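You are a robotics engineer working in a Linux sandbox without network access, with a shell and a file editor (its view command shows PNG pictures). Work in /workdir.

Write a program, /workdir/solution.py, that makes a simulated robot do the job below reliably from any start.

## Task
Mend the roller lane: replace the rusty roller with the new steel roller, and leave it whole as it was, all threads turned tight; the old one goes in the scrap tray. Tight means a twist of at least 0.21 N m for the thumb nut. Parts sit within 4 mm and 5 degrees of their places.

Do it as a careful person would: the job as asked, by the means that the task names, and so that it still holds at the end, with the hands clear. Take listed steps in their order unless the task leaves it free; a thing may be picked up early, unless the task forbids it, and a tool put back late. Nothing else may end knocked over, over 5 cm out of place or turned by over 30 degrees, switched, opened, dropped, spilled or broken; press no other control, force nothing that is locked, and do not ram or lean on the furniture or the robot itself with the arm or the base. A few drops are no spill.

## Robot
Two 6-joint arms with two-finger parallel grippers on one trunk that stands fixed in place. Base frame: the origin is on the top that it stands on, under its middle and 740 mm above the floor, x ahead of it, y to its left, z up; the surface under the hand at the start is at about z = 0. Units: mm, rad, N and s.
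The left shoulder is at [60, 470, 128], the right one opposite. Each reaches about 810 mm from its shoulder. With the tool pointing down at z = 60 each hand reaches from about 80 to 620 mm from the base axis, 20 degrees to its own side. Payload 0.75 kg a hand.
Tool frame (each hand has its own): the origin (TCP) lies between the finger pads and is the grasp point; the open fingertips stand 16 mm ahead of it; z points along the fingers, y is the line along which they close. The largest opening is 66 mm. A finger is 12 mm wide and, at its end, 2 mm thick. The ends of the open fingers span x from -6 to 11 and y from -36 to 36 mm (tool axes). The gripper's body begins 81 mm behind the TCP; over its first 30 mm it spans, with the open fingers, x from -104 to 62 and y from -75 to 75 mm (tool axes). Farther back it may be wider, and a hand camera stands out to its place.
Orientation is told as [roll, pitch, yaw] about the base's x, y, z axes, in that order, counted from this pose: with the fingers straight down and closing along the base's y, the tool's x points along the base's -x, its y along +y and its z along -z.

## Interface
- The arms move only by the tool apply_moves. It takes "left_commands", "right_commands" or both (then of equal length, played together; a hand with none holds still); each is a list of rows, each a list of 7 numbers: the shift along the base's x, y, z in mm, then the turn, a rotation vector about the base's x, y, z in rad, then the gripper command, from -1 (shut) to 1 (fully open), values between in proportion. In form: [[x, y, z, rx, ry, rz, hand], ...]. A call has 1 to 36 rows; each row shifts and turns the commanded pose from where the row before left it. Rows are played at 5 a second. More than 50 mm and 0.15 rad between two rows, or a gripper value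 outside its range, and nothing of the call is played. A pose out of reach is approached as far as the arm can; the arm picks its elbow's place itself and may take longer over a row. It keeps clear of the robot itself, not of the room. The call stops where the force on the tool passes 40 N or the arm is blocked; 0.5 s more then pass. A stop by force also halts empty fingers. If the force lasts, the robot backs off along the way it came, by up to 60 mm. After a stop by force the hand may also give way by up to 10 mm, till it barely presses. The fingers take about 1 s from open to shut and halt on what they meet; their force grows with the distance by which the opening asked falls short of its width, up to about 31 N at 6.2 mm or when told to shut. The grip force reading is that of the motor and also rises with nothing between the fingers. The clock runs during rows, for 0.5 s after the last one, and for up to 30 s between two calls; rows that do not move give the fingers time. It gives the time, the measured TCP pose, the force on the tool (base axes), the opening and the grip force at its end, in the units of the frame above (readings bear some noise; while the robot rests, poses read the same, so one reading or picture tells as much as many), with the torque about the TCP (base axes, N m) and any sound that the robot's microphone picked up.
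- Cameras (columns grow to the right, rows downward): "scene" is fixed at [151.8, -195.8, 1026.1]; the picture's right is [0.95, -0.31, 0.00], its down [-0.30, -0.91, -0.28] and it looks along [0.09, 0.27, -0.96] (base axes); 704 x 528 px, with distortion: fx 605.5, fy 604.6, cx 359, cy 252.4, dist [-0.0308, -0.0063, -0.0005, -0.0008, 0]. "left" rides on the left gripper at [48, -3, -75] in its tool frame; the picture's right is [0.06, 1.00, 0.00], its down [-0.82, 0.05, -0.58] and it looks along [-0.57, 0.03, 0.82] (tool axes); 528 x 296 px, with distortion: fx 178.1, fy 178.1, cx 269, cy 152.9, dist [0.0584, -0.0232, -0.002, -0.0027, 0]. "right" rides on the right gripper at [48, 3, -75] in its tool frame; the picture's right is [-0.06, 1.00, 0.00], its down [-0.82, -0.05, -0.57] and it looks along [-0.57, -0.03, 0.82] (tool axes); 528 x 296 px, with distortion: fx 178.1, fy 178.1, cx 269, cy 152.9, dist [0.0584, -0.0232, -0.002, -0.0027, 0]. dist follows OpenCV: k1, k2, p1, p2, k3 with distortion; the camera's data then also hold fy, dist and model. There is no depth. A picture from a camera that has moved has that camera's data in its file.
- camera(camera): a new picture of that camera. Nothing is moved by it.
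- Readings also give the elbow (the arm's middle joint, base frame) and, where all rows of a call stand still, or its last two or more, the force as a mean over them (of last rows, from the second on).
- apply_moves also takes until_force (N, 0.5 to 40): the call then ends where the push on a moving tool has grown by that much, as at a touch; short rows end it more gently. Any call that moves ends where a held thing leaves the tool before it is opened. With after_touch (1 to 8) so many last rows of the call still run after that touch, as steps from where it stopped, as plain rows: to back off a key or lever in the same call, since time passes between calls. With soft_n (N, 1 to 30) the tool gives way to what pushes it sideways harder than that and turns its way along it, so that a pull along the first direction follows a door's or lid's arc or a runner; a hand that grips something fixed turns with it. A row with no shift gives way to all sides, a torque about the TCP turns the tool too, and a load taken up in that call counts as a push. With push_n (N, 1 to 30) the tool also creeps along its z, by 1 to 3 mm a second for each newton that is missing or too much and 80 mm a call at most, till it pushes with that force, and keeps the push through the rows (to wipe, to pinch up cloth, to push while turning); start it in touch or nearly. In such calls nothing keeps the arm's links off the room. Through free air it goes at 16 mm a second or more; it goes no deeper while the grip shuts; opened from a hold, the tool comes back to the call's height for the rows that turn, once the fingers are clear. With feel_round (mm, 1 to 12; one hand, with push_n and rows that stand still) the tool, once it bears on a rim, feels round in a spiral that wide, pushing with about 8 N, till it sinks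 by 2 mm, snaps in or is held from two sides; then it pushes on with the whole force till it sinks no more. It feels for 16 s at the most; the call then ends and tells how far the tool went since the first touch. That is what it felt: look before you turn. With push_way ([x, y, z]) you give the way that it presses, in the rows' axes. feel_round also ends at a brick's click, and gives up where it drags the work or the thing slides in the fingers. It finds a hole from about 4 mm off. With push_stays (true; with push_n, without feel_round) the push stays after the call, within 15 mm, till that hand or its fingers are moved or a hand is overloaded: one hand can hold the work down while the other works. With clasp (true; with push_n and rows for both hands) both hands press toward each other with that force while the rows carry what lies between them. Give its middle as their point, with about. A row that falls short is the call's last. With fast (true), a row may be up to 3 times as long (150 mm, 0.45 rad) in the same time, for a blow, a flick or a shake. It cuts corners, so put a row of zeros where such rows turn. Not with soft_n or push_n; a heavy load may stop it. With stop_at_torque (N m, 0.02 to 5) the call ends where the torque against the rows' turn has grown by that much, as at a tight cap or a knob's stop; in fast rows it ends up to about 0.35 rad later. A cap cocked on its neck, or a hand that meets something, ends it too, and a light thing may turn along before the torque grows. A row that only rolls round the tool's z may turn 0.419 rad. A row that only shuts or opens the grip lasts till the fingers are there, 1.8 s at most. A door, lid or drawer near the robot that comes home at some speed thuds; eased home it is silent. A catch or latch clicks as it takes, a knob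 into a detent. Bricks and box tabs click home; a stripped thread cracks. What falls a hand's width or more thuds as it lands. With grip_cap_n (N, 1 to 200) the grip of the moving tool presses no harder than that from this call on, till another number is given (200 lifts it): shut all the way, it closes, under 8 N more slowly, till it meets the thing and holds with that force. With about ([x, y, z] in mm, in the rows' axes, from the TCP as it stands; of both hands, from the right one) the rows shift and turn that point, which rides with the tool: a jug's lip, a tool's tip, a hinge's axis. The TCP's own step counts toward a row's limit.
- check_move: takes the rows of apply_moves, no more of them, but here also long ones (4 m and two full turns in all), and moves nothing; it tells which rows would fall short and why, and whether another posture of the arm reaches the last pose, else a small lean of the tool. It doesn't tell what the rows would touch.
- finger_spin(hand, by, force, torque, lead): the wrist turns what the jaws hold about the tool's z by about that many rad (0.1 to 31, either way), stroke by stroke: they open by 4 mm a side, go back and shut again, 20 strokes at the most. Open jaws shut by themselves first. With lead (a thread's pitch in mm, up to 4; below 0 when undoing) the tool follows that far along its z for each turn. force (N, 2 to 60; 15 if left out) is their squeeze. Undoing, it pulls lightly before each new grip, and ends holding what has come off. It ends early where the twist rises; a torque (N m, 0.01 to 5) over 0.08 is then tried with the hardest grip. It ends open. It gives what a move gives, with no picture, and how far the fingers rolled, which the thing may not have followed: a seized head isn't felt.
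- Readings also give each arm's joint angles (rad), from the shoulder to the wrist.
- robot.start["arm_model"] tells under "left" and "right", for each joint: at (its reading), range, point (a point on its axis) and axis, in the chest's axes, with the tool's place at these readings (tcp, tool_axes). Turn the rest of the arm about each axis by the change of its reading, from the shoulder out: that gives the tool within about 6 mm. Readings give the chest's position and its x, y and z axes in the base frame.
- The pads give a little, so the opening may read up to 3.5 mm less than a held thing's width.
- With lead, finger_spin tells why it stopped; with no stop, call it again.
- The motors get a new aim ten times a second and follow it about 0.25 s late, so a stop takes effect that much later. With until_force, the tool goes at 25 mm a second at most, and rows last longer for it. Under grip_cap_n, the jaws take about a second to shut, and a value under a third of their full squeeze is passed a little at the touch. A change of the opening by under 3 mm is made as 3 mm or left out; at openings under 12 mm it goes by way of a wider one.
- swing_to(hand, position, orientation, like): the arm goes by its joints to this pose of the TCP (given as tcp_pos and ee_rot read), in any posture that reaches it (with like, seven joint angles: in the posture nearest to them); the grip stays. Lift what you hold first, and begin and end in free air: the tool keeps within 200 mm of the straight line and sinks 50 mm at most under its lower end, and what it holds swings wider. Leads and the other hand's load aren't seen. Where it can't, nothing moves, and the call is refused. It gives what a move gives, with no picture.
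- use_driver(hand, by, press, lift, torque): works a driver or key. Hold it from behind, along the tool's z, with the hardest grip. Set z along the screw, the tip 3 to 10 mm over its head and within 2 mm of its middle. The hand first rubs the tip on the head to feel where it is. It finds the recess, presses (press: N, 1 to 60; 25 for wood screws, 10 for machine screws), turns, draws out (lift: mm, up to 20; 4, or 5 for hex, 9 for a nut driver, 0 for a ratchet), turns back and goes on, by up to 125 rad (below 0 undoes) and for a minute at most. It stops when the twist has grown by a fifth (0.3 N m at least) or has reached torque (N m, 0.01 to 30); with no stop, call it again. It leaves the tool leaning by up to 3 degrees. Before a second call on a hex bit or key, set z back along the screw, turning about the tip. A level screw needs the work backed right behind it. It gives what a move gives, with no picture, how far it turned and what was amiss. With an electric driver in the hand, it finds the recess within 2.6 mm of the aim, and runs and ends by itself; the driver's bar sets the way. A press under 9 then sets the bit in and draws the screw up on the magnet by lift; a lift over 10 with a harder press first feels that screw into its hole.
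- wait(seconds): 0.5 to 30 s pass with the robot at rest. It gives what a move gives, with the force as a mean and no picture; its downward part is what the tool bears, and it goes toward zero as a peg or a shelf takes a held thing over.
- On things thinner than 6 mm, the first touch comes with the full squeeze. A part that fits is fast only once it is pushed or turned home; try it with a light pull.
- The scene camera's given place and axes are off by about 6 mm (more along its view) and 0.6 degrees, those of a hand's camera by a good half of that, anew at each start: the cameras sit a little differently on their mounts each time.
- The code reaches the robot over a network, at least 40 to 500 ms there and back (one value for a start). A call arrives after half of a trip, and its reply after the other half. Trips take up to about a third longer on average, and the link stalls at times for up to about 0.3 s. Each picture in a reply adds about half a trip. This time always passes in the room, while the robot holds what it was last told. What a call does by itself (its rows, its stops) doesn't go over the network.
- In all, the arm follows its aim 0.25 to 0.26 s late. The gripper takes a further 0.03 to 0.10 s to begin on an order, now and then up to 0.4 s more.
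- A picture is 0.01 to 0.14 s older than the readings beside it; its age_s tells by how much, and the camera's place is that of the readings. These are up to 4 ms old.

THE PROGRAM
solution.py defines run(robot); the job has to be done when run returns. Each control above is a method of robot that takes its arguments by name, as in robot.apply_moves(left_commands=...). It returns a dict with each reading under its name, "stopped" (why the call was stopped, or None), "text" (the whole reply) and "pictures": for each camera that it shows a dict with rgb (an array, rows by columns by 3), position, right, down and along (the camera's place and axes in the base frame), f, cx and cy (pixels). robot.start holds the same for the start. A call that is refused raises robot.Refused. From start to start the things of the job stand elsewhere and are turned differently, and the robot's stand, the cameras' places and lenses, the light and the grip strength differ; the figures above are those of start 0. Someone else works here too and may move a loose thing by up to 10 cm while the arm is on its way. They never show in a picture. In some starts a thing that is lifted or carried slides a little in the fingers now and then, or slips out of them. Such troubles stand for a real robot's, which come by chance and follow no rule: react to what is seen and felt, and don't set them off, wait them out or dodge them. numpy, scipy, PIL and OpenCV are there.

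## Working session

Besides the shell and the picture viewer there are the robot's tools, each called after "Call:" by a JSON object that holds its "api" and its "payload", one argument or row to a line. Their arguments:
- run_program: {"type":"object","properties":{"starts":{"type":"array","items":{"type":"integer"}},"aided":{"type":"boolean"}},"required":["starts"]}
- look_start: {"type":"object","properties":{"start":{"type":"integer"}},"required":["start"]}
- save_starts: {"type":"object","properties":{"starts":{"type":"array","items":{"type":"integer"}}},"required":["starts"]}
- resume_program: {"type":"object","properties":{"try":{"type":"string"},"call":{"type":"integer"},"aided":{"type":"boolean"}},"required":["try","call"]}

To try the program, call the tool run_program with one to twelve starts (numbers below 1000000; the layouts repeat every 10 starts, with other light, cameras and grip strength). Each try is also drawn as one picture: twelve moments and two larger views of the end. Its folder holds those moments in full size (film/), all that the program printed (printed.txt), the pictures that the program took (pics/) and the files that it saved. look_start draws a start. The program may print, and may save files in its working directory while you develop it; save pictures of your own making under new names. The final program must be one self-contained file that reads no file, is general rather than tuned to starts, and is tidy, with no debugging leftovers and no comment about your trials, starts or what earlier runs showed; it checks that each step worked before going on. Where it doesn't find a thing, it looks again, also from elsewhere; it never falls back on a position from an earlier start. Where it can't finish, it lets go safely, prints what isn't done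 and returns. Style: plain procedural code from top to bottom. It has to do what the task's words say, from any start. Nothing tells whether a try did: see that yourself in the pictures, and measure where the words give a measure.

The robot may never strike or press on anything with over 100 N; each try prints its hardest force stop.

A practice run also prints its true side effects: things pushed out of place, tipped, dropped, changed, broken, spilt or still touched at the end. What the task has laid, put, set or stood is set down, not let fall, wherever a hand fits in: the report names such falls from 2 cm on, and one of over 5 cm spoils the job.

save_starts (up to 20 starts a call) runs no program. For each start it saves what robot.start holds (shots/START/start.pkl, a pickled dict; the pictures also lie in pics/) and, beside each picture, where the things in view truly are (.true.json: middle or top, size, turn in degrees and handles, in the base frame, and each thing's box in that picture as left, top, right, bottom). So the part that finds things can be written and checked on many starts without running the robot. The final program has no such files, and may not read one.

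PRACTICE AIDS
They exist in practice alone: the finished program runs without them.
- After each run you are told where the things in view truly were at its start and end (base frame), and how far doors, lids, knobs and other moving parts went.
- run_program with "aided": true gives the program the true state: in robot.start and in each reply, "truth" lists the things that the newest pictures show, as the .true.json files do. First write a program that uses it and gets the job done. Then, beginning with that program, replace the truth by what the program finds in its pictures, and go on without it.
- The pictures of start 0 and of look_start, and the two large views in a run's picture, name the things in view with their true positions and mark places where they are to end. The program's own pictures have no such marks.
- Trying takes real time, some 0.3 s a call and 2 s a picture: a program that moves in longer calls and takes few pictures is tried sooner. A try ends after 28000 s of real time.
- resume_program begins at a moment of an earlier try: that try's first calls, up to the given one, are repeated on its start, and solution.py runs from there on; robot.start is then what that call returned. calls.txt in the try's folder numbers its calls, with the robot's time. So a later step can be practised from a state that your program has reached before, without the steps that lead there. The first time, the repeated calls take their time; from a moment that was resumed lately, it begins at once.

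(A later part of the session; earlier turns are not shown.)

```bash
cd /workdir && ls && wc -l src/*.py && cat src/e_arm.py
```

```text
__pycache__
dev
pics
runs
shots
solution.py
src
src_019
src_025
src_031
src_033
src_034
start0
   73 src/a_geom.py
  118 src/b_model.py
  294 src/c_vision.py
   63 src/d_fingers.py
  332 src/e_arm.py
  381 src/f_bench.py
  205 src/g_parts.py
  103 src/h_nut.py
  296 src/i_fallen.py
  132 src/y_run.py
 1997 total

# ---------------------------------------------------------------- the arms
# An arm is a dict. Its joints stick within a dead band round their aim, and its true pose differs from the read
# one by an error that is learnt from the hand camera: joint offsets, a shift of the whole arm and a local rest.

JOINTS = [0, 1, 3, 4, 5, 6]
DEAD_BAND = np.array([4.5, 7.0, 5.0, 2.0, 2.2, 2.5]) / 1000
JOINT_STEP = np.array([1.0, 1.5, 1.5, 2.0, 2.0, 2.0]) / 1000
LOCAL_ERROR = np.array([1.2, 1.2, 1.2, 0.007, 0.007, 0.007])
FULL_OPENING = 66.0
TOUCH = 6.0
POINT_DOWN = pose(turn=(0, np.pi, 0))


def make_arm(robot, hand):
    start = robot.start
    model = start["arm_model"][hand]
    chest = pose(start["chest position"])
    home = pose(apply(chest, model["tcp"]))
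    home[:3, :3] = Rotation.from_matrix(np.array(model["tool_axes"]).T).as_matrix()
    axes = np.array(model["axis"])[JOINTS]
    spread = np.r_[np.array([1.5, 1.5, 1.5, 3, 3, 3]) * DEG, 11, 11, 4, np.array([0.4, 0.4, 1.5]) * DEG, LOCAL_ERROR]
    arm = {"robot": robot, "hand": hand, "home": home, "at": np.array(model["at"])[JOINTS],
           "axes": axes / norm(axes, axis=1, keepdims=True), "points": apply(chest, model["point"])[JOINTS],
           "range": np.array(model["range"])[JOINTS], "grip": 1.0, "held": None, "lead": np.zeros(6), "friction": [0.15],
           "error": np.zeros(18), "cov": np.diag(spread ** 2)}
    note(arm, start)
    arm["aim"], arm["passed"], arm["command"] = arm["q"], arm["q"], None
    arm["seen_from"], arm["shoulder"] = read_pose(arm), arm["points"][0, :2]
    arm["gains"] = white_balance(start["pictures"][hand])
    view = make_view(start["pictures"][hand], arm["gains"])
    arm["mount"] = fit_mount(view, reading(arm, "opening"), inv(read_pose(arm)) @ view["T"])
    return arm


def reading(arm, name):
    return np.array(arm["reply"][arm["hand"] + "_" + name], float)


def read_pose(arm):
    T = pose(reading(arm, "tcp_pos"))
    T[:3, :3] = Rotation.from_euler("xyz", reading(arm, "ee_rot")).as_matrix()
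    return T @ POINT_DOWN


def note(arm, reply):
    """Takes in a reply. The tool's pose is read more finely than the joints, so it refines them."""
    arm["reply"] = reply
    q = reading(arm, "joint angles")[JOINTS]
    T, J = forward(arm, q)
    arm["q"] = q + np.clip(np.linalg.lstsq(J, gap(read_pose(arm), T), rcond=None)[0], -0.004, 0.004)


def forward(arm, q):
    """The tool's pose as read at these joint angles, and its Jacobian."""
    T = np.eye(4)
    axes, points = np.zeros((6, 3)), np.zeros((6, 3))
    for k in range(6):
        axes[k], points[k] = T[:3, :3] @ arm["axes"][k], apply(T, arm["points"][k])
        step = pose(turn=arm["axes"][k] * (q[k] - arm["at"][k]))
        step[:3, 3] = arm["points"][k] - step[:3, :3] @ arm["points"][k]
        T = T @ step
    T = T @ arm["home"]
    return T, np.c_[np.cross(axes, T[:3, 3] - points), axes].T


def shift_terms(lever):
    """What a small shift and turn about a point do to a pose that lies at this lever from it."""
    terms = np.eye(6)
    terms[:3, 3:] = np.cross(np.eye(3), lever).T
    return terms


def error_terms(T, J):
    return np.c_[J, shift_terms(T[:3, 3] - [300, 0, 0]), np.eye(6)]


def true_forward(arm, q):
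    T, J = forward(arm, q)
    return nudged(T, error_terms(T, J) @ arm["error"]), J


def where(arm):
    """The best estimate of the tool's true pose."""
    return true_forward(arm, arm["q"])[0]


def solve(arm, goal, q):
    """The joint angles near q that truly put the tool at the goal, or None."""
    for _ in range(30):
        T, J = true_forward(arm, q)
        miss = gap(goal, T)
        if norm(miss[:3]) < 0.02 and norm(miss[3:]) < 1e-4:
            return q
        step = np.linalg.lstsq(J, miss, rcond=None)[0]
        q = q + step * min(1, 0.4 / np.abs(step).max())
    return None


def posture(arm, goal):
    """The joint angles of the usual posture for a pose, or None if it is out of reach."""
    reach = goal[:2, 3] - arm["shoulder"]
    if not 170 < norm(reach) < 700:
        return None
    q = np.array([np.arctan2(reach[1], reach[0]) * arm["axes"][0, 2], 0.1, 1.5, 0.0, 1.5, 0.0])
    T, J = forward(arm, q)
    turn = T[:3, :3].T @ goal[:3, 0]
    q[5] = np.arctan2(turn[1], turn[0]) * np.sign(J[3:, 5] @ T[:3, 2])
    q = solve(arm, goal, q)
    if q is None:
        return None
    q[5] = wrap(q[5])
    inside = (q > arm["range"][:, 0] + 0.05) & (q < arm["range"][:, 1] - 0.05)
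    return q if inside.all() and q[2] > 0.4 and q[4] > 0.3 else None


def send(arm, steps, **options):
    """Plays steps of the tool. Returns why the arm stopped early, or None."""
    rows = [[float(value) for value in step] + [arm["grip"]] for step in steps]
    for step in steps if arm["command"] is not None else []:
        arm["command"] = pose(turn=step[3:]) @ arm["command"]
    for first in range(0, len(rows), 36):
        note(arm, arm["robot"].apply_moves(**{arm["hand"] + "_commands": rows[first:first + 36]}, **options))
        if arm["reply"]["stopped"]:
            arm["aim"], arm["passed"], arm["lead"] = arm["q"], arm["q"], np.zeros(6)
            if "stop_at_torque" not in options or "measured" in arm["reply"]["stopped"]:
                arm["command"] = None
            break
    part, stopped = arm["held"], arm["reply"]["stopped"]
    if part and (reading(arm, "opening") < 0.6 * part["width"] or "left the tool" in str(stopped)):
        part["at"], part["lost"], arm["held"] = where(arm) @ arm["in_hand"], True, None
        raise Trouble(f"the {part['name']} slipped out of the fingers")
    return stopped


def follow(arm, path, free=True):
    """Leads the joints along a path of angles, each aim set ahead by the dead band.

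    In free air the joints rest one dead band behind their aim, which tells anew where that aim is.
    """
    if free:
        arm["aim"], arm["passed"] = arm["q"] + arm["lead"], arm["q"]
    steps, before = [], forward(arm, arm["aim"])[0]
    for q in path:
        moving = np.abs(q - arm["passed"]) > JOINT_STEP
        arm["lead"] = np.where(moving, np.sign(q - arm["passed"]) * DEAD_BAND, arm["lead"])
        arm["passed"] = np.where(moving, q, arm["passed"])
        arm["aim"] = q + arm["lead"]
        T = forward(arm, arm["aim"])[0]
        step = gap(T, before)
        parts = int(max(norm(step[:3]) / 48, norm(step[3:]) / 0.145)) + 1
        steps += [step / parts] * parts
        before = T
    stopped = send(arm, steps)
    if stopped:
        raise Trouble(f"the {arm['hand']} arm was stopped: {stopped}")
    if "out of reach" in arm["reply"]["text"] and norm(gap(read_pose(arm), before)[:3]) > 25:
        raise Trouble(f"the {arm['hand']} arm cannot get there")


def line(arm, goal, step=15.0, free=True):
    """Moves the tool straight to a pose near by."""
    start, q, path = where(arm), arm["q"], []
    way = gap(goal, start)
    count = int(max(norm(way[:3]) / step, norm(way[3:]) / 0.1)) + 1
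    for k in range(1, count + 1):
        q = solve(arm, nudged(start, way * k / count), q)
        if q is None:
            raise Trouble(f"a pose is out of the {arm['hand']} arm's reach")
        path.append(q)
    follow(arm, path, free)


def route(arm, first, last):
    """Joint angles along a swing that does not sag on its way, and begins and ends gently."""
    low, high = (true_forward(arm, q)[0][2, 3] for q in (first, last))
    count = int(np.max(np.abs(last - first) / [0.07, 0.1, 0.1, 0.12, 0.12, 0.14])) + 2
    path = []
    for share in (1 - np.cos(np.linspace(0, np.pi, count + 1)[1:])) / 2:
        q = first + share * (last - first)
        T = true_forward(arm, q)[0]
        level = solve(arm, raised(T, low + share * (high - low) - T[2, 3]), q)
        path.append(q if level is None else level)
    return path


def settle(arm, goal, within=1.5):
    """Corrects the tool's pose in free air."""
    for _ in range(6):
        miss = gap(goal, where(arm))
        if max(norm(miss[:2]), abs(miss[2]), 130 * norm(miss[3:5]), 100 * abs(miss[5])) < within:
            return
        line(arm, nudged(goal, -0.15 * miss))


def trim(arm, goal, within=0.5):
    """Corrects the tool's place and heading more finely, with the joints of the wrist alone."""
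    for _ in range(6):
        miss = gap(goal, where(arm))[[0, 1, 5]]
        if max(norm(miss[:2]), 110 * abs(miss[2])) < within:
            return
        step = np.linalg.solve(forward(arm, arm["q"])[1][[0, 1, 5], 3:], miss)
        follow(arm, [arm["q"] + np.r_[0, 0, 0, np.clip(0.75 * step, -0.012, 0.012)]])


def backed(T, height):
    """A tool's pose drawn back along its own axis to a height."""
    return T @ pose((0, 0, (height - T[2, 3]) / T[2, 2]))


def lower(arm, goal, step=2.5, stiff_wrist=False, aslant=False):
    """Lowers the tool onto a pose in short steps, till it is there or meets something. Returns how far above it ends.

    With a stiff wrist it goes straight down from where it is, which keeps its place best over a short way.
    Aslant, it goes along its own axis.
    """
    asked = left = height = where(arm)[2, 3] - goal[2, 3]
    start, slope = arm["q"], np.r_[np.linalg.solve(forward(arm, arm["q"])[1][:3, :3], [0, 0, -1]), 0, 0, 0]
    drag = [3.0]
    while left > 0.7 and left - asked < 12:
        asked -= min(step, left)
        if stiff_wrist:
            follow(arm, [start + slope * (height - asked)], free=False)
        else:
            line(arm, backed(goal, goal[2, 3] + asked) if aslant else raised(goal, asked), free=False)
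        before, left = left, where(arm)[2, 3] - goal[2, 3]
        stalled = before - left < 0.4 * min(step, before)
        if reading(arm, "force")[2] - np.median(drag) > (TOUCH if stalled else 1.7 * TOUCH):
            break
        if not stalled:
            drag.append(reading(arm, "force")[2])
    return left


def wiggle(arm, goal, size):
    """Keeps the push, while the wrist leads the tool once round the goal's axis and twists it to and fro."""
    J = forward(arm, arm["q"])[1][[0, 1, 5], 3:]
    miss = gap(goal, where(arm))[[0, 1, 5]]
    angles = np.linspace(0, 2 * np.pi, 14)
    offsets = np.vstack([size * np.c_[np.cos(angles), np.sin(angles), np.sin(3 * angles) / 150], np.zeros(3)])
    push = (arm["aim"] - arm["lead"])[:3]
    follow(arm, [np.r_[push, arm["q"][3:] + np.linalg.solve(J, miss + offset)] for offset in offsets], free=False)


def work_down(arm, goal, height):
    """Lowers the tool to a height above its goal, feeling round whatever is in the way. Returns whether it got there.

    Once the part has gone some way in, what guides it tells its place better than the pictures did.
    """
    size, lowest, top = 0.0, np.inf, where(arm)[2, 3]
    while size < 3:
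        left = lower(arm, raised(goal, -4)) - 4
        if left < height + 2.5:
            return True
        size, lowest = 0.8 if left < lowest - 3 else size + 0.8, min(left, lowest)
        if size < 1 and where(arm)[2, 3] < top - 6:
            goal = nudged(goal, gap(where(arm), goal) * [1, 1, 0, 0, 0, 0])
        wiggle(arm, goal, size)
    return False


def ease(arm):
    """Takes the push off what the tool touches."""
    follow(arm, [arm["q"]], free=False)


def learn_command(arm):
    """Tells the arm a pose outright, in free air. The wrist can turn alone only about the axis that was told."""
    if arm["command"] is None:
        command = read_pose(arm)
        note(arm, arm["robot"].swing_to(hand=arm["hand"], position=list(command[:3, 3] + [0, 0, 8]),
                                        orientation=list(reading(arm, "ee_rot")), like=list(reading(arm, "joint angles"))))
        arm["aim"], arm["passed"], arm["lead"], arm["command"] = arm["q"], arm["q"], np.zeros(6), command


def roll(arm, angle, step=0.4, **options):
    """Turns the wrist alone; a positive angle is anticlockwise, seen from above. Returns why it stopped, or None."""
    T, J = forward(arm, arm["aim"])
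    count = int(abs(angle) / step) + 1
    change = -np.eye(6)[5] * np.sign(J[3:, 5] @ T[:3, 2]) * angle
    arm["aim"], arm["passed"] = arm["aim"] + change, arm["passed"] + change
    arm["lead"][5] = np.copysign(DEAD_BAND[5], change[5])
    axis = (T if arm["command"] is None else arm["command"])[:3, 2]
    return send(arm, [np.r_[0, 0, 0, -axis * angle / count]] * count, **options)


def wrist(arm, q=None):
    """The wrist's angle, anticlockwise as seen from above."""
    T, J = forward(arm, arm["q"] if q is None else q)
    return -(arm["q"] if q is None else q)[5] * np.sign(J[3:, 5] @ T[:3, 2])


def set_grip(arm, opening, **options):
    """Returns the opening that the fingers come to."""
    grip = float(np.clip(2 * opening / FULL_OPENING - 1, -1, 1))
    if grip != arm["grip"]:
        arm["grip"] = grip
        send(arm, [np.zeros(6)], **options)
    return float(reading(arm, "opening"))


def locate(arm, view, thing, doubt, guess=None):
    """Corrects both the arm's error and a thing's pose from a picture. Returns whether the thing was seen there.

    doubt is how far the thing may be off: sideways, in height and in its turn. guess is where it seems to be.
    """
    T, J = forward(arm, arm["q"])
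    terms = error_terms(T, J)
    kept = 0.9 * np.exp(-norm(gap(T, arm["seen_from"]) * [1, 1, 1, 60, 60, 60]) / 150)
    fade = np.r_[np.ones(12), np.full(6, kept)]
    error = arm["error"] * fade
    cov = arm["cov"] * np.outer(fade, fade) + np.diag(np.r_[np.zeros(12), LOCAL_ERROR ** 2 * (1 - kept ** 2)])
    tool = nudged(T, terms @ error)
    play = [doubt[0], doubt[0], doubt[1], 0, 0, doubt[2] * (thing["kind"] != "nut")]
    own = shift_terms(tool[:3, 3] - thing["at"][:3, 3]) * play
    expected = terms @ cov @ terms.T + own @ own.T
    eye = inv(tool @ arm["mount"])
    blur = np.sqrt(np.trace(expected[:3, :3])) + 150 * np.sqrt(np.trace(expected[3:, 3:]))
    result = fit(view, thing["body"], eye @ (thing["at"] if guess is None else guess), eye @ pose(tool[:3, 3]), expected,
                 reaches=(14, 9, 6, 4, 3) if blur > 14 else (10, 6, 4, 3))
    if result["share"] < thing["share"] or result["lengthwise"] < 0.25 or result["count"] < 25:
        return False
    gain = cov @ terms.T @ inv(expected)
    arm["error"] = error + gain @ gap(thing["at"] @ inv(result["T"]) @ inv(arm["mount"]), tool)
    arm["cov"], arm["seen_from"] = cov - gain @ (expected - result["cov"]) @ gain.T, T
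    view["T"] = where(arm) @ arm["mount"]
    height = thing["at"][2, 3]
    thing["at"] = levelled(view["T"] @ result["T"])
    if not doubt[1]:
        thing["at"][2, 3] = height
    return True
```

```bash
cd /workdir && cat src/f_bench.py
```

```text
# ---------------------------------------------------------------- the room
# The room is a dict with the arms, the things and two maps: where bare bench has been seen,
# and where the air has been seen to be open at the height at which parts are carried.

CELL = 5.0
GRID = np.dstack(np.meshgrid(np.arange(-200, 900, CELL), np.arange(-900, 1000, CELL)))
CRUISE, CARRIED = 150.0, 125.0
MATCH = {"lane": 0.05, "tray": 0.4, "roller": 0.25, "bar": 0.25, "nut": 0.25}


def make_room(robot):
    stacks = [[make_nut(side + " thumb nut", flat(0, y, 96)), make_bar(side + " guide rail", 26, YELLOW, flat(0, y, 75)),
               make_bar(side + " keeper bar", 12, GREY, flat(0, y, 56))] for side, y in (("far", SIDE_Y), ("near", -SIDE_Y))]
    rollers = [make_roller("steel roller", STEEL, flat(x, 0, AXLE_Z, np.pi / 2)) for x in SLOTS]
    room = {"robot": robot, "arms": [make_arm(robot, hand) for hand in ("left", "right")],
            "lane": make_thing("lane", [shape(frame_solids(), kind="lane")]),
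            "tray": make_thing("scrap tray", [shape(tray_solids(), kind="tray")]),
            "cradle": make_thing("cradle", [shape([box((0, 0, 0), (140, 60, 26), BENCH)], kind="cradle")]),
            "spare": make_roller("new roller", STEEL), "stacks": stacks, "rollers": rollers,
            "gains": white_balance(robot.start["pictures"]["scene"]),
            "bare": np.zeros(GRID.shape[:2], bool), "open": np.zeros(GRID.shape[:2], bool)}
    rebuild(room)
    return room


def parts_of(room):
    return room["stacks"][0] + room["stacks"][1] + room["rollers"] + [room["spare"]]


def rebuild(room):
    """Renews the lane's body from the parts that sit in it."""
    seated = [part for part in parts_of(room) if part["place"] is not None]
    solids = [solid for part in seated for solid in placed(part["body"]["solids"], part["place"])]
    room["lane"]["body"] = make_body(frame_solids() + solids)


def position(room, thing):
    return thing["at"] if thing["place"] is None else room["lane"]["at"] @ thing["place"]


def lying_about(room, but=None):
    """The things that are known to stand on the bench."""
    held = [arm["held"] for arm in room["arms"]] + [but]
    return [thing for thing in [room["lane"], room["tray"], room["cradle"]] + parts_of(room)
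            if thing["place"] is None and thing["at"] is not None and not thing["lost"]
            and not any(thing is other for other in held)]


def scrapped(room, part):
    """Whether this is the rusty roller, and it lies on the tray's floor."""
    off = apply(inv(room["tray"]["at"]), position(room, part)[:3, 3])
    return part is room["rusty"] and (np.abs(off) < [40, 40, 9]).all()


def lose(room, part, why):
    """Notes that a part is not where it was thought to be, and gives up the step."""
    part["at"], part["place"], part["lost"] = position(room, part), None, True
    rebuild(room)
    raise Trouble(f"the {part['name']} {why}")


def covered(things, margin):
    mask = np.zeros(GRID.shape[:2], bool)
    for thing in things:
        local = (GRID - thing["at"][:2, 3]) @ thing["at"][:2, :2]
        mask |= (np.abs(local) < thing["half"][:2] + margin).all(2)
    return mask


def map_bench(room, view):
    bench = cv2.medianBlur(np.uint8(view["maps"][BENCH] > 0.5), 7).astype(np.float32)
    close = norm(GRID - view["T"][:2, 3], axis=2) < 1.5 * view["T"][2, 3]
    for name, height in (("bare", 0.0), ("open", CARRIED)):
        value, shown = from_above(view, bench, GRID, height)
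        seen = np.uint8((value * shown > 0.5) & close)
        room[name] |= cv2.morphologyEx(seen, cv2.MORPH_OPEN, np.ones((5, 5), np.uint8)) > 0


def tall_things(room):
    """Where something may stand higher than parts are carried."""
    unknown = ~(room["open"] | covered(lying_about(room), 25))
    tall = cv2.morphologyEx(np.uint8(unknown), cv2.MORPH_OPEN, np.ones((15, 15), np.uint8)) > 0
    for centre in [np.zeros(2)] + [arm["shoulder"] for arm in room["arms"]]:
        tall |= norm(GRID - centre, axis=2) < 90
    return tall


def on_map(values, points):
    column, row = np.moveaxis(np.round((np.asarray(points)[..., :2] - GRID[0, 0]) / CELL).astype(int), -1, 0)
    return values[np.clip(row, 0, values.shape[0] - 1), np.clip(column, 0, values.shape[1] - 1)]


# ---------------------------------------------------------------- getting about

def intrusion(arm, depth, path):
    """How deep the fingers and what they hold get into a map's obstacles along a path."""
    points = np.array([[0, 0, 0], [30, 30, 0], [30, -30, 0], [-30, 30, 0], [-30, -30, 0]])
    if arm["held"]:
        along = np.outer(np.linspace(-1.1, 1.1, 9), [arm["held"]["half"][0], 0, 0])
        points = np.vstack([points, apply(arm["in_hand"], along)])
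    return max(on_map(depth, apply(true_forward(arm, q)[0], points)).max() for q in path)


def tucked(arm, T, q):
    """The joint angles that draw a pose in toward the shoulder, with the wrist as at q."""
    out = T[:2, 3] - arm["shoulder"]
    inner = posture(arm, flat(*(arm["shoulder"] + 290 * out / norm(out)), max(T[2, 3], 190)) @ POINT_DOWN)
    return np.r_[inner[:5], q[5]]


def rise(arm):
    if where(arm)[2, 3] < CRUISE - 8:
        line(arm, backed(where(arm), CRUISE), 12)


def travel(room, arm, goal):
    """Rises to the cruising height and swings to a pose, round tall things if need be."""
    rise(arm)
    first, last = arm["q"], posture(arm, goal)
    if last is None:
        raise Trouble(f"a place is out of the {arm['hand']} arm's reach")
    depth = depth_in(tall_things(room), CELL)
    path = route(arm, first, last)
    if intrusion(arm, depth, path) > intrusion(arm, depth, [first, last]) + 10:
        stops = [first, tucked(arm, where(arm), first), tucked(arm, goal, last), last]
        detour = [q for a, b in zip(stops, stops[1:]) for q in route(arm, a, b)]
        path = min(path, detour, key=lambda way: intrusion(arm, depth, way))
    follow(arm, path)


def facing(arm, bearing, radius, height):
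    """The pose at this bearing and distance from the shoulder from which the camera looks outward."""
    return flat(*arm["shoulder"], height, bearing * np.sign(arm["shoulder"][1])) @ pose((radius, 0, 0)) @ POINT_DOWN


def rest(room, arm):
    goal = facing(arm, 80 * DEG, 260, np.clip(where(arm)[2, 3], 240, 300))
    if norm(gap(goal, where(arm))[:3]) > 40:
        travel(room, arm, goal)


def vantages(room, arm, at):
    """Poses from which the hand camera sees a thing well: across it from above, then aslant."""
    out = at[:2, 3] - arm["shoulder"]
    bearing = np.arctan2(out[1], out[0])
    across = bearing + wrap(yaw_of(at) + np.pi / 2 - bearing, np.pi)
    depth = depth_in(tall_things(room), CELL)
    poses = []
    for yaw, distance in ((across, 25), (bearing + 1, 90), (bearing - 1, 90), (bearing, 140)):
        stand = out - distance * np.array([np.cos(yaw), np.sin(yaw)])
        stand *= np.clip(norm(stand), 200, 515) / norm(stand)
        T = flat(*(arm["shoulder"] + stand), 200, yaw) @ POINT_DOWN
        if posture(arm, T) is not None:
            poses.append(T)
    return sorted(poses, key=lambda T: on_map(depth, T[:3, 3]) > 30)


# ---------------------------------------------------------------- finding things

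def check_hold(room, arm, view):
    """Measures how the part sits in the fingers."""
    part, eye = arm["held"], inv(arm["mount"])
    behind = [(thing["body"], inv(view["T"]) @ thing["at"]) for thing in lying_about(room)]
    spread = {"nut": [2, 0.7, 2, 0.02, 0.05, 1e-4],
              "roller": [3, 0.7, 2, 1e-4, 0.07, 0.012],
              "bar": [3, 0.7, 3, 0.017, 0.07, 0.012]}
    pivot = eye @ pose(arm["in_hand"][:3, 3])
    result = fit(view, part["body"], eye @ arm["in_hand"], pivot, spread[part["kind"]], behind)
    if result["share"] > part["share"]:
        arm["in_hand"] = arm["mount"] @ result["T"]
    return result["share"] > part["share"]


def take_view(room, arm):
    """A hand's picture. What the hand holds is measured in it, and then left out like the fingers."""
    view = make_view(arm["robot"].camera(camera=arm["hand"])["pictures"][arm["hand"]], arm["gains"])
    view["T"] = where(arm) @ arm["mount"]
    hide_fingers(view, arm["mount"], float(reading(arm, "opening")))
    if arm["held"]:
        check_hold(room, arm, view)
        hide_body(view, arm["held"]["body"], inv(arm["mount"]) @ arm["in_hand"])
    return view


def turns_of(thing):
    return [0.0] if thing["kind"] == "nut" else np.arange(-90, 90, 4) * DEG


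def spot_in(room, view, thing, near, radius):
    """Where a thing seems to be in a picture, within the arms' reach and not in some other thing's place. Or None."""
    barred = covered([other for other in lying_about(room, thing) if other["kind"] in ("lane", "tray", thing["kind"])], 10)
    barred |= np.all([norm(GRID - arm["shoulder"], axis=2) > 630 for arm in room["arms"]], 0)
    at, score = search(view, thing, near, radius, turns_of(thing), lambda places: on_map(barred, places))
    return at if score > MATCH[thing["kind"]] else None


def sight(room, arm, view, thing):
    """Searches a hand's picture for a thing near where it was, and learns its pose. Returns whether it is there."""
    guess = spot_in(room, view, thing, thing["at"], 140)
    if guess is None:
        return False
    moved = np.abs(gap(guess, thing["at"]))
    if norm(moved[:2]) > 45 or moved[5] > 12 * DEG:
        trial, doubt = dict(thing, at=guess), (15, 0, 0.1)
    else:
        trial, doubt = dict(thing), (max(1.0, 0.3 * norm(moved[:2])), 0, 0.005 + 0.3 * moved[5])
    if not locate(arm, view, trial, doubt, guess):
        return False
    thing["at"] = trial["at"]
    return True


def inspect(room, arm, thing, wanted=1):
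    """Looks at a thing from one place after another, till it has been seen so often. Returns whether it was seen."""
    count = 0
    set_grip(arm, 0 if arm["held"] else FULL_OPENING)
    for vantage in vantages(room, arm, thing["at"]):
        travel(room, arm, vantage)
        view = take_view(room, arm)
        if sight(room, arm, view, thing):
            map_bench(room, view)
            count += 1
        if count == wanted:
            break
    return count > 0


def scene_view(room):
    """A picture of the scene camera. Once the lane is known, it tells the camera's true pose."""
    view = make_view(room["robot"].camera(camera="scene")["pictures"]["scene"], room["gains"])
    view["T"] = room.get("scene pose", view["T"])
    return view


def overviews(room):
    """Pictures of the whole bench: from the scene camera with the arms out of its way, then from the hands."""
    for arm in room["arms"]:
        rest(room, arm)
    yield scene_view(room)
    for arm in room["arms"]:
        for bearing in (-70, -35, 0, 45):
            travel(room, arm, facing(arm, bearing * DEG, 300, 230))
            yield take_view(room, arm)
        rest(room, arm)


def nearest_arm(room, T):
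    return min(room["arms"], key=lambda arm: norm(T[:2, 3] - arm["shoulder"]))


def other_arm(room, arm):
    return room["arms"][arm is room["arms"][0]]


def hunt(room, thing, height, yaw=0.0, wanted=1):
    """Looks for a thing all over the bench, and makes sure of it from close by."""
    for view in overviews(room):
        map_bench(room, view)
        thing["at"] = spot_in(room, view, thing, flat(300, 100, height, yaw), 650)
        if thing["at"] is not None:
            arm = nearest_arm(room, thing["at"])
            rest(room, other_arm(room, arm))
            if inspect(room, arm, thing, wanted):
                return
    raise Trouble(f"the {thing['name']} cannot be found")


def rust_on_rollers(room, view):
    """How rusty each of the lane's rollers looks."""
    points = np.array([[(x, y, AXLE_Z + 8) for y in np.linspace(-45, 45, 10)] for x in SLOTS])
    pixels = project(view, apply(inv(view["T"]) @ room["lane"]["at"], points))
    return (sample(view["maps"][RUST], pixels) * usable(view, pixels)).mean(1)


def find_lane(room):
    """Finds the lane and its rusty roller, which does not show on the model's steel ones."""
    lane = room["lane"]
    for view in overviews(room):
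        lane["at"] = spot_in(room, view, lane, flat(300, 100, 0, -np.pi / 2), 650)
        if lane["at"] is None:
            continue
        T = inv(view["T"]) @ lane["at"]
        result = fit(view, lane["body"], T, T, [15, 15, 9, 0.01, 0.01, 0.07], reaches=(8, 5, 4, 3))
        lane["at"] = levelled(view["T"] @ result["T"])
        lane["at"][2, 3] = 0
        view["T"] = lane["at"] @ inv(result["T"])
        rust = rust_on_rollers(room, view)
        if result["share"] > 0.4 and rust.max() > np.sort(rust)[-2] + 0.15:
            if view["free"].all():
                room["scene pose"] = view["T"]
            map_bench(room, view)
            return int(rust.argmax())
    raise Trouble("the lane with its rusty roller cannot be found")


def survey(room):
    """Finds the lane, the tray and the spare, learns the arms' errors on them, and maps the free bench."""
    slot = find_lane(room)
    room["rusty"] = room["rollers"][slot] = make_roller("rusty roller", RUST, room["rollers"][slot]["home"])
    room["spare"]["home"] = room["rusty"]["home"]
    rebuild(room)
    arm = room["worker"] = nearest_arm(room, room["lane"]["at"])
    if not inspect(room, arm, room["lane"], 3):
        hunt(room, room["lane"], 0.0, yaw_of(room["lane"]["at"]), 3)
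    for bearing in (-15, 20, 55):
        travel(room, arm, facing(arm, bearing * DEG, 330, 260))
        view = take_view(room, arm)
        locate(arm, view, room["lane"], (0.5, 0, 0.002))
        map_bench(room, view)
    hunt(room, room["tray"], 17.5, wanted=3)
    hunt(room, room["spare"], 30.0)
    room["cradle"]["at"] = room["spare"]["at"]
    rest(room, other_arm(room, arm))


def over_stud(room, tool):
    """Whether the gripper's body would come down on a stud or its thumb nut, with the fingers at the bench."""
    studs = apply(inv(tool) @ room["lane"]["at"], [stack[0]["home"][:3, 3] for stack in room["stacks"]])
    return (np.abs(studs[:, :2] - [-21, 0]) < [113, 105]).all(1).any()


def free_spot(room, part, arms, reserved, margin):
    """A pose on bare bench for a part, that these arms reach, and near to where the part is. Or None.

    Places well within reach and well away from tall things come first.
    """
    arm, source = arms[0], position(room, part)
    tall = tall_things(room)
    space = depth_in(room["bare"] & ~covered(lying_about(room, part) + reserved, 0), CELL)
    headroom = depth_in(~tall, CELL)
    good = (headroom > 2 * margin) & (depth_in(~covered([room["lane"]], 0), CELL) > 25 + margin)
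    risk = np.maximum(180 - headroom, 0) * (len(arms) == 1)
    for other in arms:
        out = GRID - other["shoulder"]
        risk += np.maximum(np.abs(norm(out, axis=2) - 370) - 85, 0)
        past_trunk = np.clip(-out @ other["shoulder"] / (norm(out, axis=2) ** 2 + 1), 0, 1)
        good &= np.abs(norm(out, axis=2) - 410) < (210 if len(arms) > 1 else 145)
        good &= norm(other["shoulder"] + past_trunk[..., None] * out, axis=2) > 135
    places = GRID[::2, ::2][good[::2, ::2]]
    start = arm["q"]
    if arm["held"] is not part:
        start = posture(arm, backed(tool_pose(arm, part, source, reach(arm, part, source)), CRUISE))
    out, source_out = places - arm["shoulder"], source[:2, 3] - arm["shoulder"]
    swing = np.arctan2(out[:, 1], out[:, 0]) - np.arctan2(source_out[1], source_out[0])
    choices = []
    for yaw in [0.0] if part["kind"] == "nut" else np.arange(0, 360, 10) * DEG:
        along = np.outer(np.linspace(-1, 1, 21) * max(part["half"][0] - part["half"][1] - 10, 0), [np.cos(yaw), np.sin(yaw)])
        clearance = on_map(space, places[:, None] + along).min(1) - part["half"][1]
        turn = np.abs(wrap(yaw - yaw_of(source) - swing))
        cost = norm(places - source[:2, 3], axis=1) + turn * {"nut": 0, "roller": 15, "bar": 50}[part["kind"]]
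        cost += on_map(risk, places) * (6 if len(arms) == 1 else 2)
        choices += [(cost[k], *places[k], yaw) for k in np.flatnonzero(clearance > margin)]
    depth, best = depth_in(tall, CELL), (np.inf, None)
    for cost, x, y, yaw in sorted(choices)[:900:3]:
        at = flat(x, y, part["half"][2], yaw)
        if cost > best[0]:
            break
        twists = [twist_for(other, part, at) for other in arms]
        if all(twist is not None for twist in twists):
            tools = [tool_pose(other, part, at, twist) for other, twist in zip(arms, twists)]
            loaded = dict(arm, held=part, in_hand=inv(part["hold"] @ POINT_DOWN))
            path = route(arm, start, posture(arm, backed(tools[0], CRUISE)))
            cost += 10 * max(intrusion(loaded, depth, path) - intrusion(loaded, depth, [start]) - 10, 0)
            cost += 1000 * any(over_stud(room, tool) for tool in tools)
            best = min(best, (cost, at), key=lambda choice: choice[0])
    return best[1]


def share_bench(room, parts, arms):
    """Gives each part a spot of its own, the long ones first, with as much room round it as there is."""
    for margin in (45, 37, 30, 24):
        for part in parts:
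            part["spot"] = None
        for part in sorted(parts, key=lambda part: -part["half"][0]):
            reserved = [dict(other, at=other["spot"]) for other in parts_of(room) if other["spot"] is not None]
            part["spot"] = free_spot(room, part, arms, reserved, margin)
        if all(part["spot"] is not None for part in parts):
            break
```

```bash
cd /workdir && cat src/g_parts.py src/y_run.py
```

```text
# ---------------------------------------------------------------- handling parts

def tool_pose(arm, part, at, twist):
    """The tool's pose when it holds a part that is at this pose, with the hold it has or is to take."""
    return at @ twist @ (inv(arm["in_hand"]) if arm["held"] is part else part["hold"] @ POINT_DOWN)


def twist_for(arm, part, at):
    """How to turn the grip about a part's axes of symmetry so that the arm reaches it. None if it cannot."""
    out = at[:2, 3] - arm["shoulder"]
    yaws = [np.arctan2(out[1], out[0]) - yaw_of(at)] if part["kind"] == "nut" else [0.0, np.pi]
    for lean in np.array([0, 6, -6, 12, -12] if part["kind"] == "roller" else [0]) * DEG:
        for yaw in yaws:
            twist = flat(0, 0, 0, yaw) @ pose(turn=(lean, 0, 0))
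            T = tool_pose(arm, part, at, twist)
            postures = [posture(arm, T), posture(arm, backed(T, CRUISE + 10))]
            if all(q is not None and abs(q[5]) < 2.7 for q in postures):
                return twist
    return None


def reach(arm, part, at):
    twist = twist_for(arm, part, at)
    if twist is None:
        raise Trouble(f"the {part['name']}'s place is out of the {arm['hand']} arm's reach")
    return twist


def look(room, arm, thing):
    """Corrects the arm and the hold from a picture of a thing. Returns whether the thing is where it should be."""
    view = take_view(room, arm)
    if thing["place"] is not None or thing["kind"] == "lane":
        return locate(arm, view, room["lane"], (0.5, 0, 0.002))
    return locate(arm, view, thing, (3, 0, 0.02))


def find_again(room, arm, thing):
    """Finds a thing that may not be where it was. A part that has strayed may lie anyhow, like one that has fallen."""
    thing = room["lane"] if thing["place"] is not None else thing
    before = thing["at"]
    seen = inspect(room, arm, thing)
    if thing["home"] is None:
        if not seen:
            hunt(room, thing, before[2, 3], yaw_of(before))
    elif not seen or norm(gap(thing["at"], before)[:2]) > 35:
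        lose(room, thing, "is not where it was")


def approach(room, arm, part):
    """Brings the open fingers round a part, looking at it on the way."""
    if part["kind"] == "nut":
        rise(arm)
        learn_command(arm)
    for _ in range(4):
        twist = reach(arm, part, position(room, part))

        def above(height):
            return tool_pose(arm, part, position(room, part), twist) @ pose((0, 0, -height))

        travel(room, arm, backed(above(0), CRUISE))
        set_grip(arm, part["width"] + part["gap"])
        seen = look(room, arm, part)
        for height in (35, 0):
            if seen:
                line(arm, above(height), 12)
                seen = look(room, arm, part)
                settle(arm, above(height))
        if seen:
            return
        find_again(room, arm, part)
    lose(room, part, "cannot be seen from close by")


def grip(room, arm, part):
    """Shuts the fingers on a part, checks its width, and notes how it sits in them."""
    if not -5 < set_grip(arm, 0) - part["width"] < 2.5:
        set_grip(arm, part["width"] + part["gap"])
        lose(room, part, "is not between the fingers")
    arm["in_hand"] = inv(where(arm)) @ position(room, part)
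    arm["in_hand"][1, 3] = 0
    if part["kind"] != "bar":
        from_behind = part["kind"] == "roller" and arm["in_hand"][0, 0] > 0
        arm["in_hand"][:3, :3] = inv(flat(0, 0, 0, np.pi * from_behind) @ part["hold"] @ POINT_DOWN)[:3, :3]


def lift(room, arm, part, height=CRUISE):
    """Draws a gripped part up and out of wherever it sits."""
    part["at"], part["place"], arm["held"] = position(room, part), None, part
    if part is room["spare"] and norm(gap(part["at"], room["cradle"]["at"])[:3]) < 15:
        room["cradle"]["at"] = part["at"]
    rebuild(room)
    line(arm, where(arm) @ pose((0, 0, -12)), 4)
    line(arm, backed(where(arm), height), 7)
    take_view(room, arm)


def pick_up(room, arm, part):
    approach(room, arm, part)
    grip(room, arm, part)
    lift(room, arm, part)


def let_go(arm, gap_wanted=None):
    """Opens the fingers round the part, which stays where it is."""
    part = arm["held"]
    ease(arm)
    part["at"], arm["held"] = levelled(where(arm) @ arm["in_hand"]), None
    set_grip(arm, part["width"] + (gap_wanted or part["gap"]))


def set_down(room, arm, at):
    """Sets the part down, by touch, on a level surface."""
    part = arm["held"]
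    twist = reach(arm, part, at)
    travel(room, arm, backed(tool_pose(arm, part, at, twist), CRUISE))
    take_view(room, arm)
    goal = tool_pose(arm, part, at, twist)
    line(arm, raised(goal, 30), 12)
    if lower(arm, raised(goal, -12), 3.0) > 12 + 9:
        room["bare"] &= ~covered([dict(part, at=at)], 10)
        raise Trouble(f"something is in the way of the {part['name']}")
    let_go(arm)
    part["at"][2, 3], part["hold"] = at[2, 3], part["shapes"][part["lie"]]["hold"]
    line(arm, where(arm) @ pose((0, 0, -35)), 7)
    if not look(room, arm, part):
        find_again(room, arm, part)


def put_on_bench(room, arm, arms):
    """Sets the held part down on its spot, or on a new one for these arms if something has come too near that.

    Where the bench has no room between the arms, the old roller changes hands on the new one's empty cradle.
    """
    part = arm["held"]
    if part["spot"] is None or (covered([dict(part, at=part["spot"])], 15) & covered(lying_about(room), 0)).any():
        share_bench(room, [part], arms)
    spot, part["spot"] = part["spot"], None
    if spot is None and part is room["rusty"] and room["spare"]["place"] is not None:
        spot = room["cradle"]["at"]
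    if spot is None:
        raise Trouble(f"there is no free place for the {part['name']}")
    set_down(room, arm, spot)


def seat(room, arm, depth):
    """Lowers the part into its home in the lane, till it is this far above it.

    One that will not go in, or has tipped in the fingers, is to be set down and taken anew, like one that has fallen.
    """
    part, lane = arm["held"], room["lane"]
    entry = (SIDE_TOP if part["kind"] == "roller" else STUD_TOP) - (part["home"][2, 3] - part["half"][2])
    for _ in range(4):
        twist = reach(arm, part, lane["at"] @ part["home"])

        def above(height):
            return raised(tool_pose(arm, part, lane["at"] @ part["home"], twist), height)

        if norm(gap(above(0), where(arm))[:2]) > 12:
            travel(room, arm, backed(above(0), max(CRUISE, above(entry + 20)[2, 3])))
            if not look(room, arm, lane):
                find_again(room, arm, lane)
                continue
        line(arm, above(entry + 7), 8)
        look(room, arm, lane)
        settle(arm, above(entry + 3.5))
        trim(arm, above(0))
        lower(arm, above(entry - 4.5), 2.0, stiff_wrist=True)
        if work_down(arm, above(0), depth):
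            return
        line(arm, above(entry + 10), 5, free=False)
        look(room, arm, lane)
        line(arm, above(entry + 20), 5)
        if abs(arm["in_hand"][2, 0]) > 0.2:
            break
    part["fallen"] = True
    raise Trouble(f"the {part['name']} does not go into its place")


def offset_seen(room, arm, part, play):
    """How far a part in the lane is from its place, in the lane's axes."""
    view, lane = take_view(room, arm), room["lane"]
    place, part["place"] = part["place"], None
    rebuild(room)
    rest_of_lane, part["place"] = lane["body"], place
    rebuild(room)
    if locate(arm, view, lane, (0.5, 0, 0.002)):
        T = inv(view["T"]) @ lane["at"]
        spread = [play, play, 4, 0.01, 0.01, 0.01]
        result = fit(view, part["body"], T @ place, T @ pose(place[:3, 3]), spread, [(rest_of_lane, T)])
        if result["share"] > part["share"]:
            return result["x"][:3]
    lose(room, part, "does not show in its place")


def put_in_lane(room, arm):
    part = arm["held"]
    seat(room, arm, 0.0)
    let_go(arm)
    part["place"] = part["home"]
    rebuild(room)
    line(arm, where(arm) @ pose((0, 0, -40)), 7)
    if norm(offset_seen(room, arm, part, 2.0)) > 4:
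        lose(room, part, "does not sit in its place")


# ---------------------------------------------------------------- the job

def can_take(room, arm, part):
    """Whether an arm reaches a part. Only the arm that has learnt the lane works on it."""
    return arm is room["worker"] if part["place"] is not None else twist_for(arm, part, part["at"]) is not None


def take(room, arm, part):
    """Gets a part into this arm's fingers. What it cannot reach, the other arm brings to the bench between them."""
    other = other_arm(room, arm)
    if arm["held"] is part:
        return
    if other["held"] is not part and not can_take(room, arm, part):
        if part["place"] is None and not can_take(room, other, part):
            lose(room, part, "lies too far out")
        rest(room, arm)
        pick_up(room, other, part)
    if other["held"] is part:
        put_on_bench(room, other, [other, arm])
    rest(room, other)
    if part["kind"] == "nut" and part["place"] is not None:
        unscrew(room, arm, part)
        return
    if part["kind"] == "roller" and part["place"] is None:
        find_again(room, arm, part)
    pick_up(room, arm, part)


def lay_aside(room, part):
    arm = room["worker"]
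    if part["place"] is not None:
        take(room, arm, part)
    if arm["held"]:
        put_on_bench(room, arm, [arm])


def scrap(room, roller):
    tray = room["tray"]
    arm = nearest_arm(room, tray["at"])
    if not scrapped(room, roller):
        take(room, arm, roller)
        find_again(room, arm, tray)
        set_down(room, arm, tray["at"] @ flat(0, 0, 2.5))
    find_again(room, arm, tray)
    if not scrapped(room, roller):
        lose(room, roller, "is not in the tray")


def refit(room, part):
    take(room, room["worker"], part)
    put_in_lane(room, room["worker"])


def screw_on(room, nut):
    arm = room["worker"]
    if nut["place"] is None:
        take(room, arm, nut)
        start_nut(room, arm, nut)
    else:
        approach(room, arm, nut)
    screw_down(room, arm, nut)
    free_hand(arm)


def free_hand(arm):
    """Opens a hand that carries nothing a little, and raises it."""
    if not arm["held"] and reading(arm, "opening") < 34:
        set_grip(arm, float(reading(arm, "opening")) + 12)
    rise(arm)


def persist(room, step, part):
    """Does a step of the job, and after trouble takes it up again from how things then stand."""
    for attempt in range(7):
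        try:
            if attempt:
                for arm in room["arms"]:
                    free_hand(arm)
            put_right(room, part)
            return step(room, part)
        except (Trouble, np.linalg.LinAlgError, room["robot"].Refused) as trouble:
            print(f"Trouble: {trouble}.")
    raise Trouble("it did not work in seven attempts")


def plan(room):
    """Gives the parts their spots on the bench, and lists the steps of the job."""
    worker, stacks, rusty, spare = room["worker"], room["stacks"], room["rusty"], room["spare"]
    share_bench(room, [rusty], [worker, other_arm(room, worker)])
    aside = stacks[0] + stacks[1] + [rusty] * (rusty["spot"] is None)
    share_bench(room, aside, [worker])
    steps = [(lay_aside, part) for part in aside]
    steps += [(refit, spare), (scrap, rusty)] if aside[-1] is rusty else [(scrap, rusty), (refit, spare)]
    return steps + [(refit, bar) for stack in stacks for bar in stack[:0:-1]] + [(screw_on, stack[0]) for stack in stacks]


def stand_clear(room, arm):
    """Sets down what a hand still carries, on free bench or else straight below it, and takes the hand away."""
    for last_resort in (False, True):
        try:
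            if arm["held"] and last_resort:
                lower(arm, raised(where(arm), -where(arm)[2, 3]), 3.0)
                let_go(arm)
            elif arm["held"]:
                put_on_bench(room, arm, [arm])
            free_hand(arm)
            return rest(room, arm)
        except (Trouble, room["robot"].Refused) as trouble:
            print(f"Trouble: {trouble}.")


def run(robot):
    room, steps = make_room(robot), None
    try:
        survey(room)
        steps = plan(room)
        while steps:
            persist(room, *steps[0])
            steps.pop(0)
    except Exception as trouble:
        print(f"Giving up: {trouble}.")
    for arm in room["arms"]:
        stand_clear(room, arm)
    if steps is None:
        print("Nothing is done: the lane is as it was.")
    elif steps:
        left = [f"{step.__name__.replace('_', ' ')} the {part['name']}" for step, part in steps]
        print(f"Not done: {', '.join(left)}.")
    else:
        print("The lane is mended, and the rusty roller is in the scrap tray.")
```

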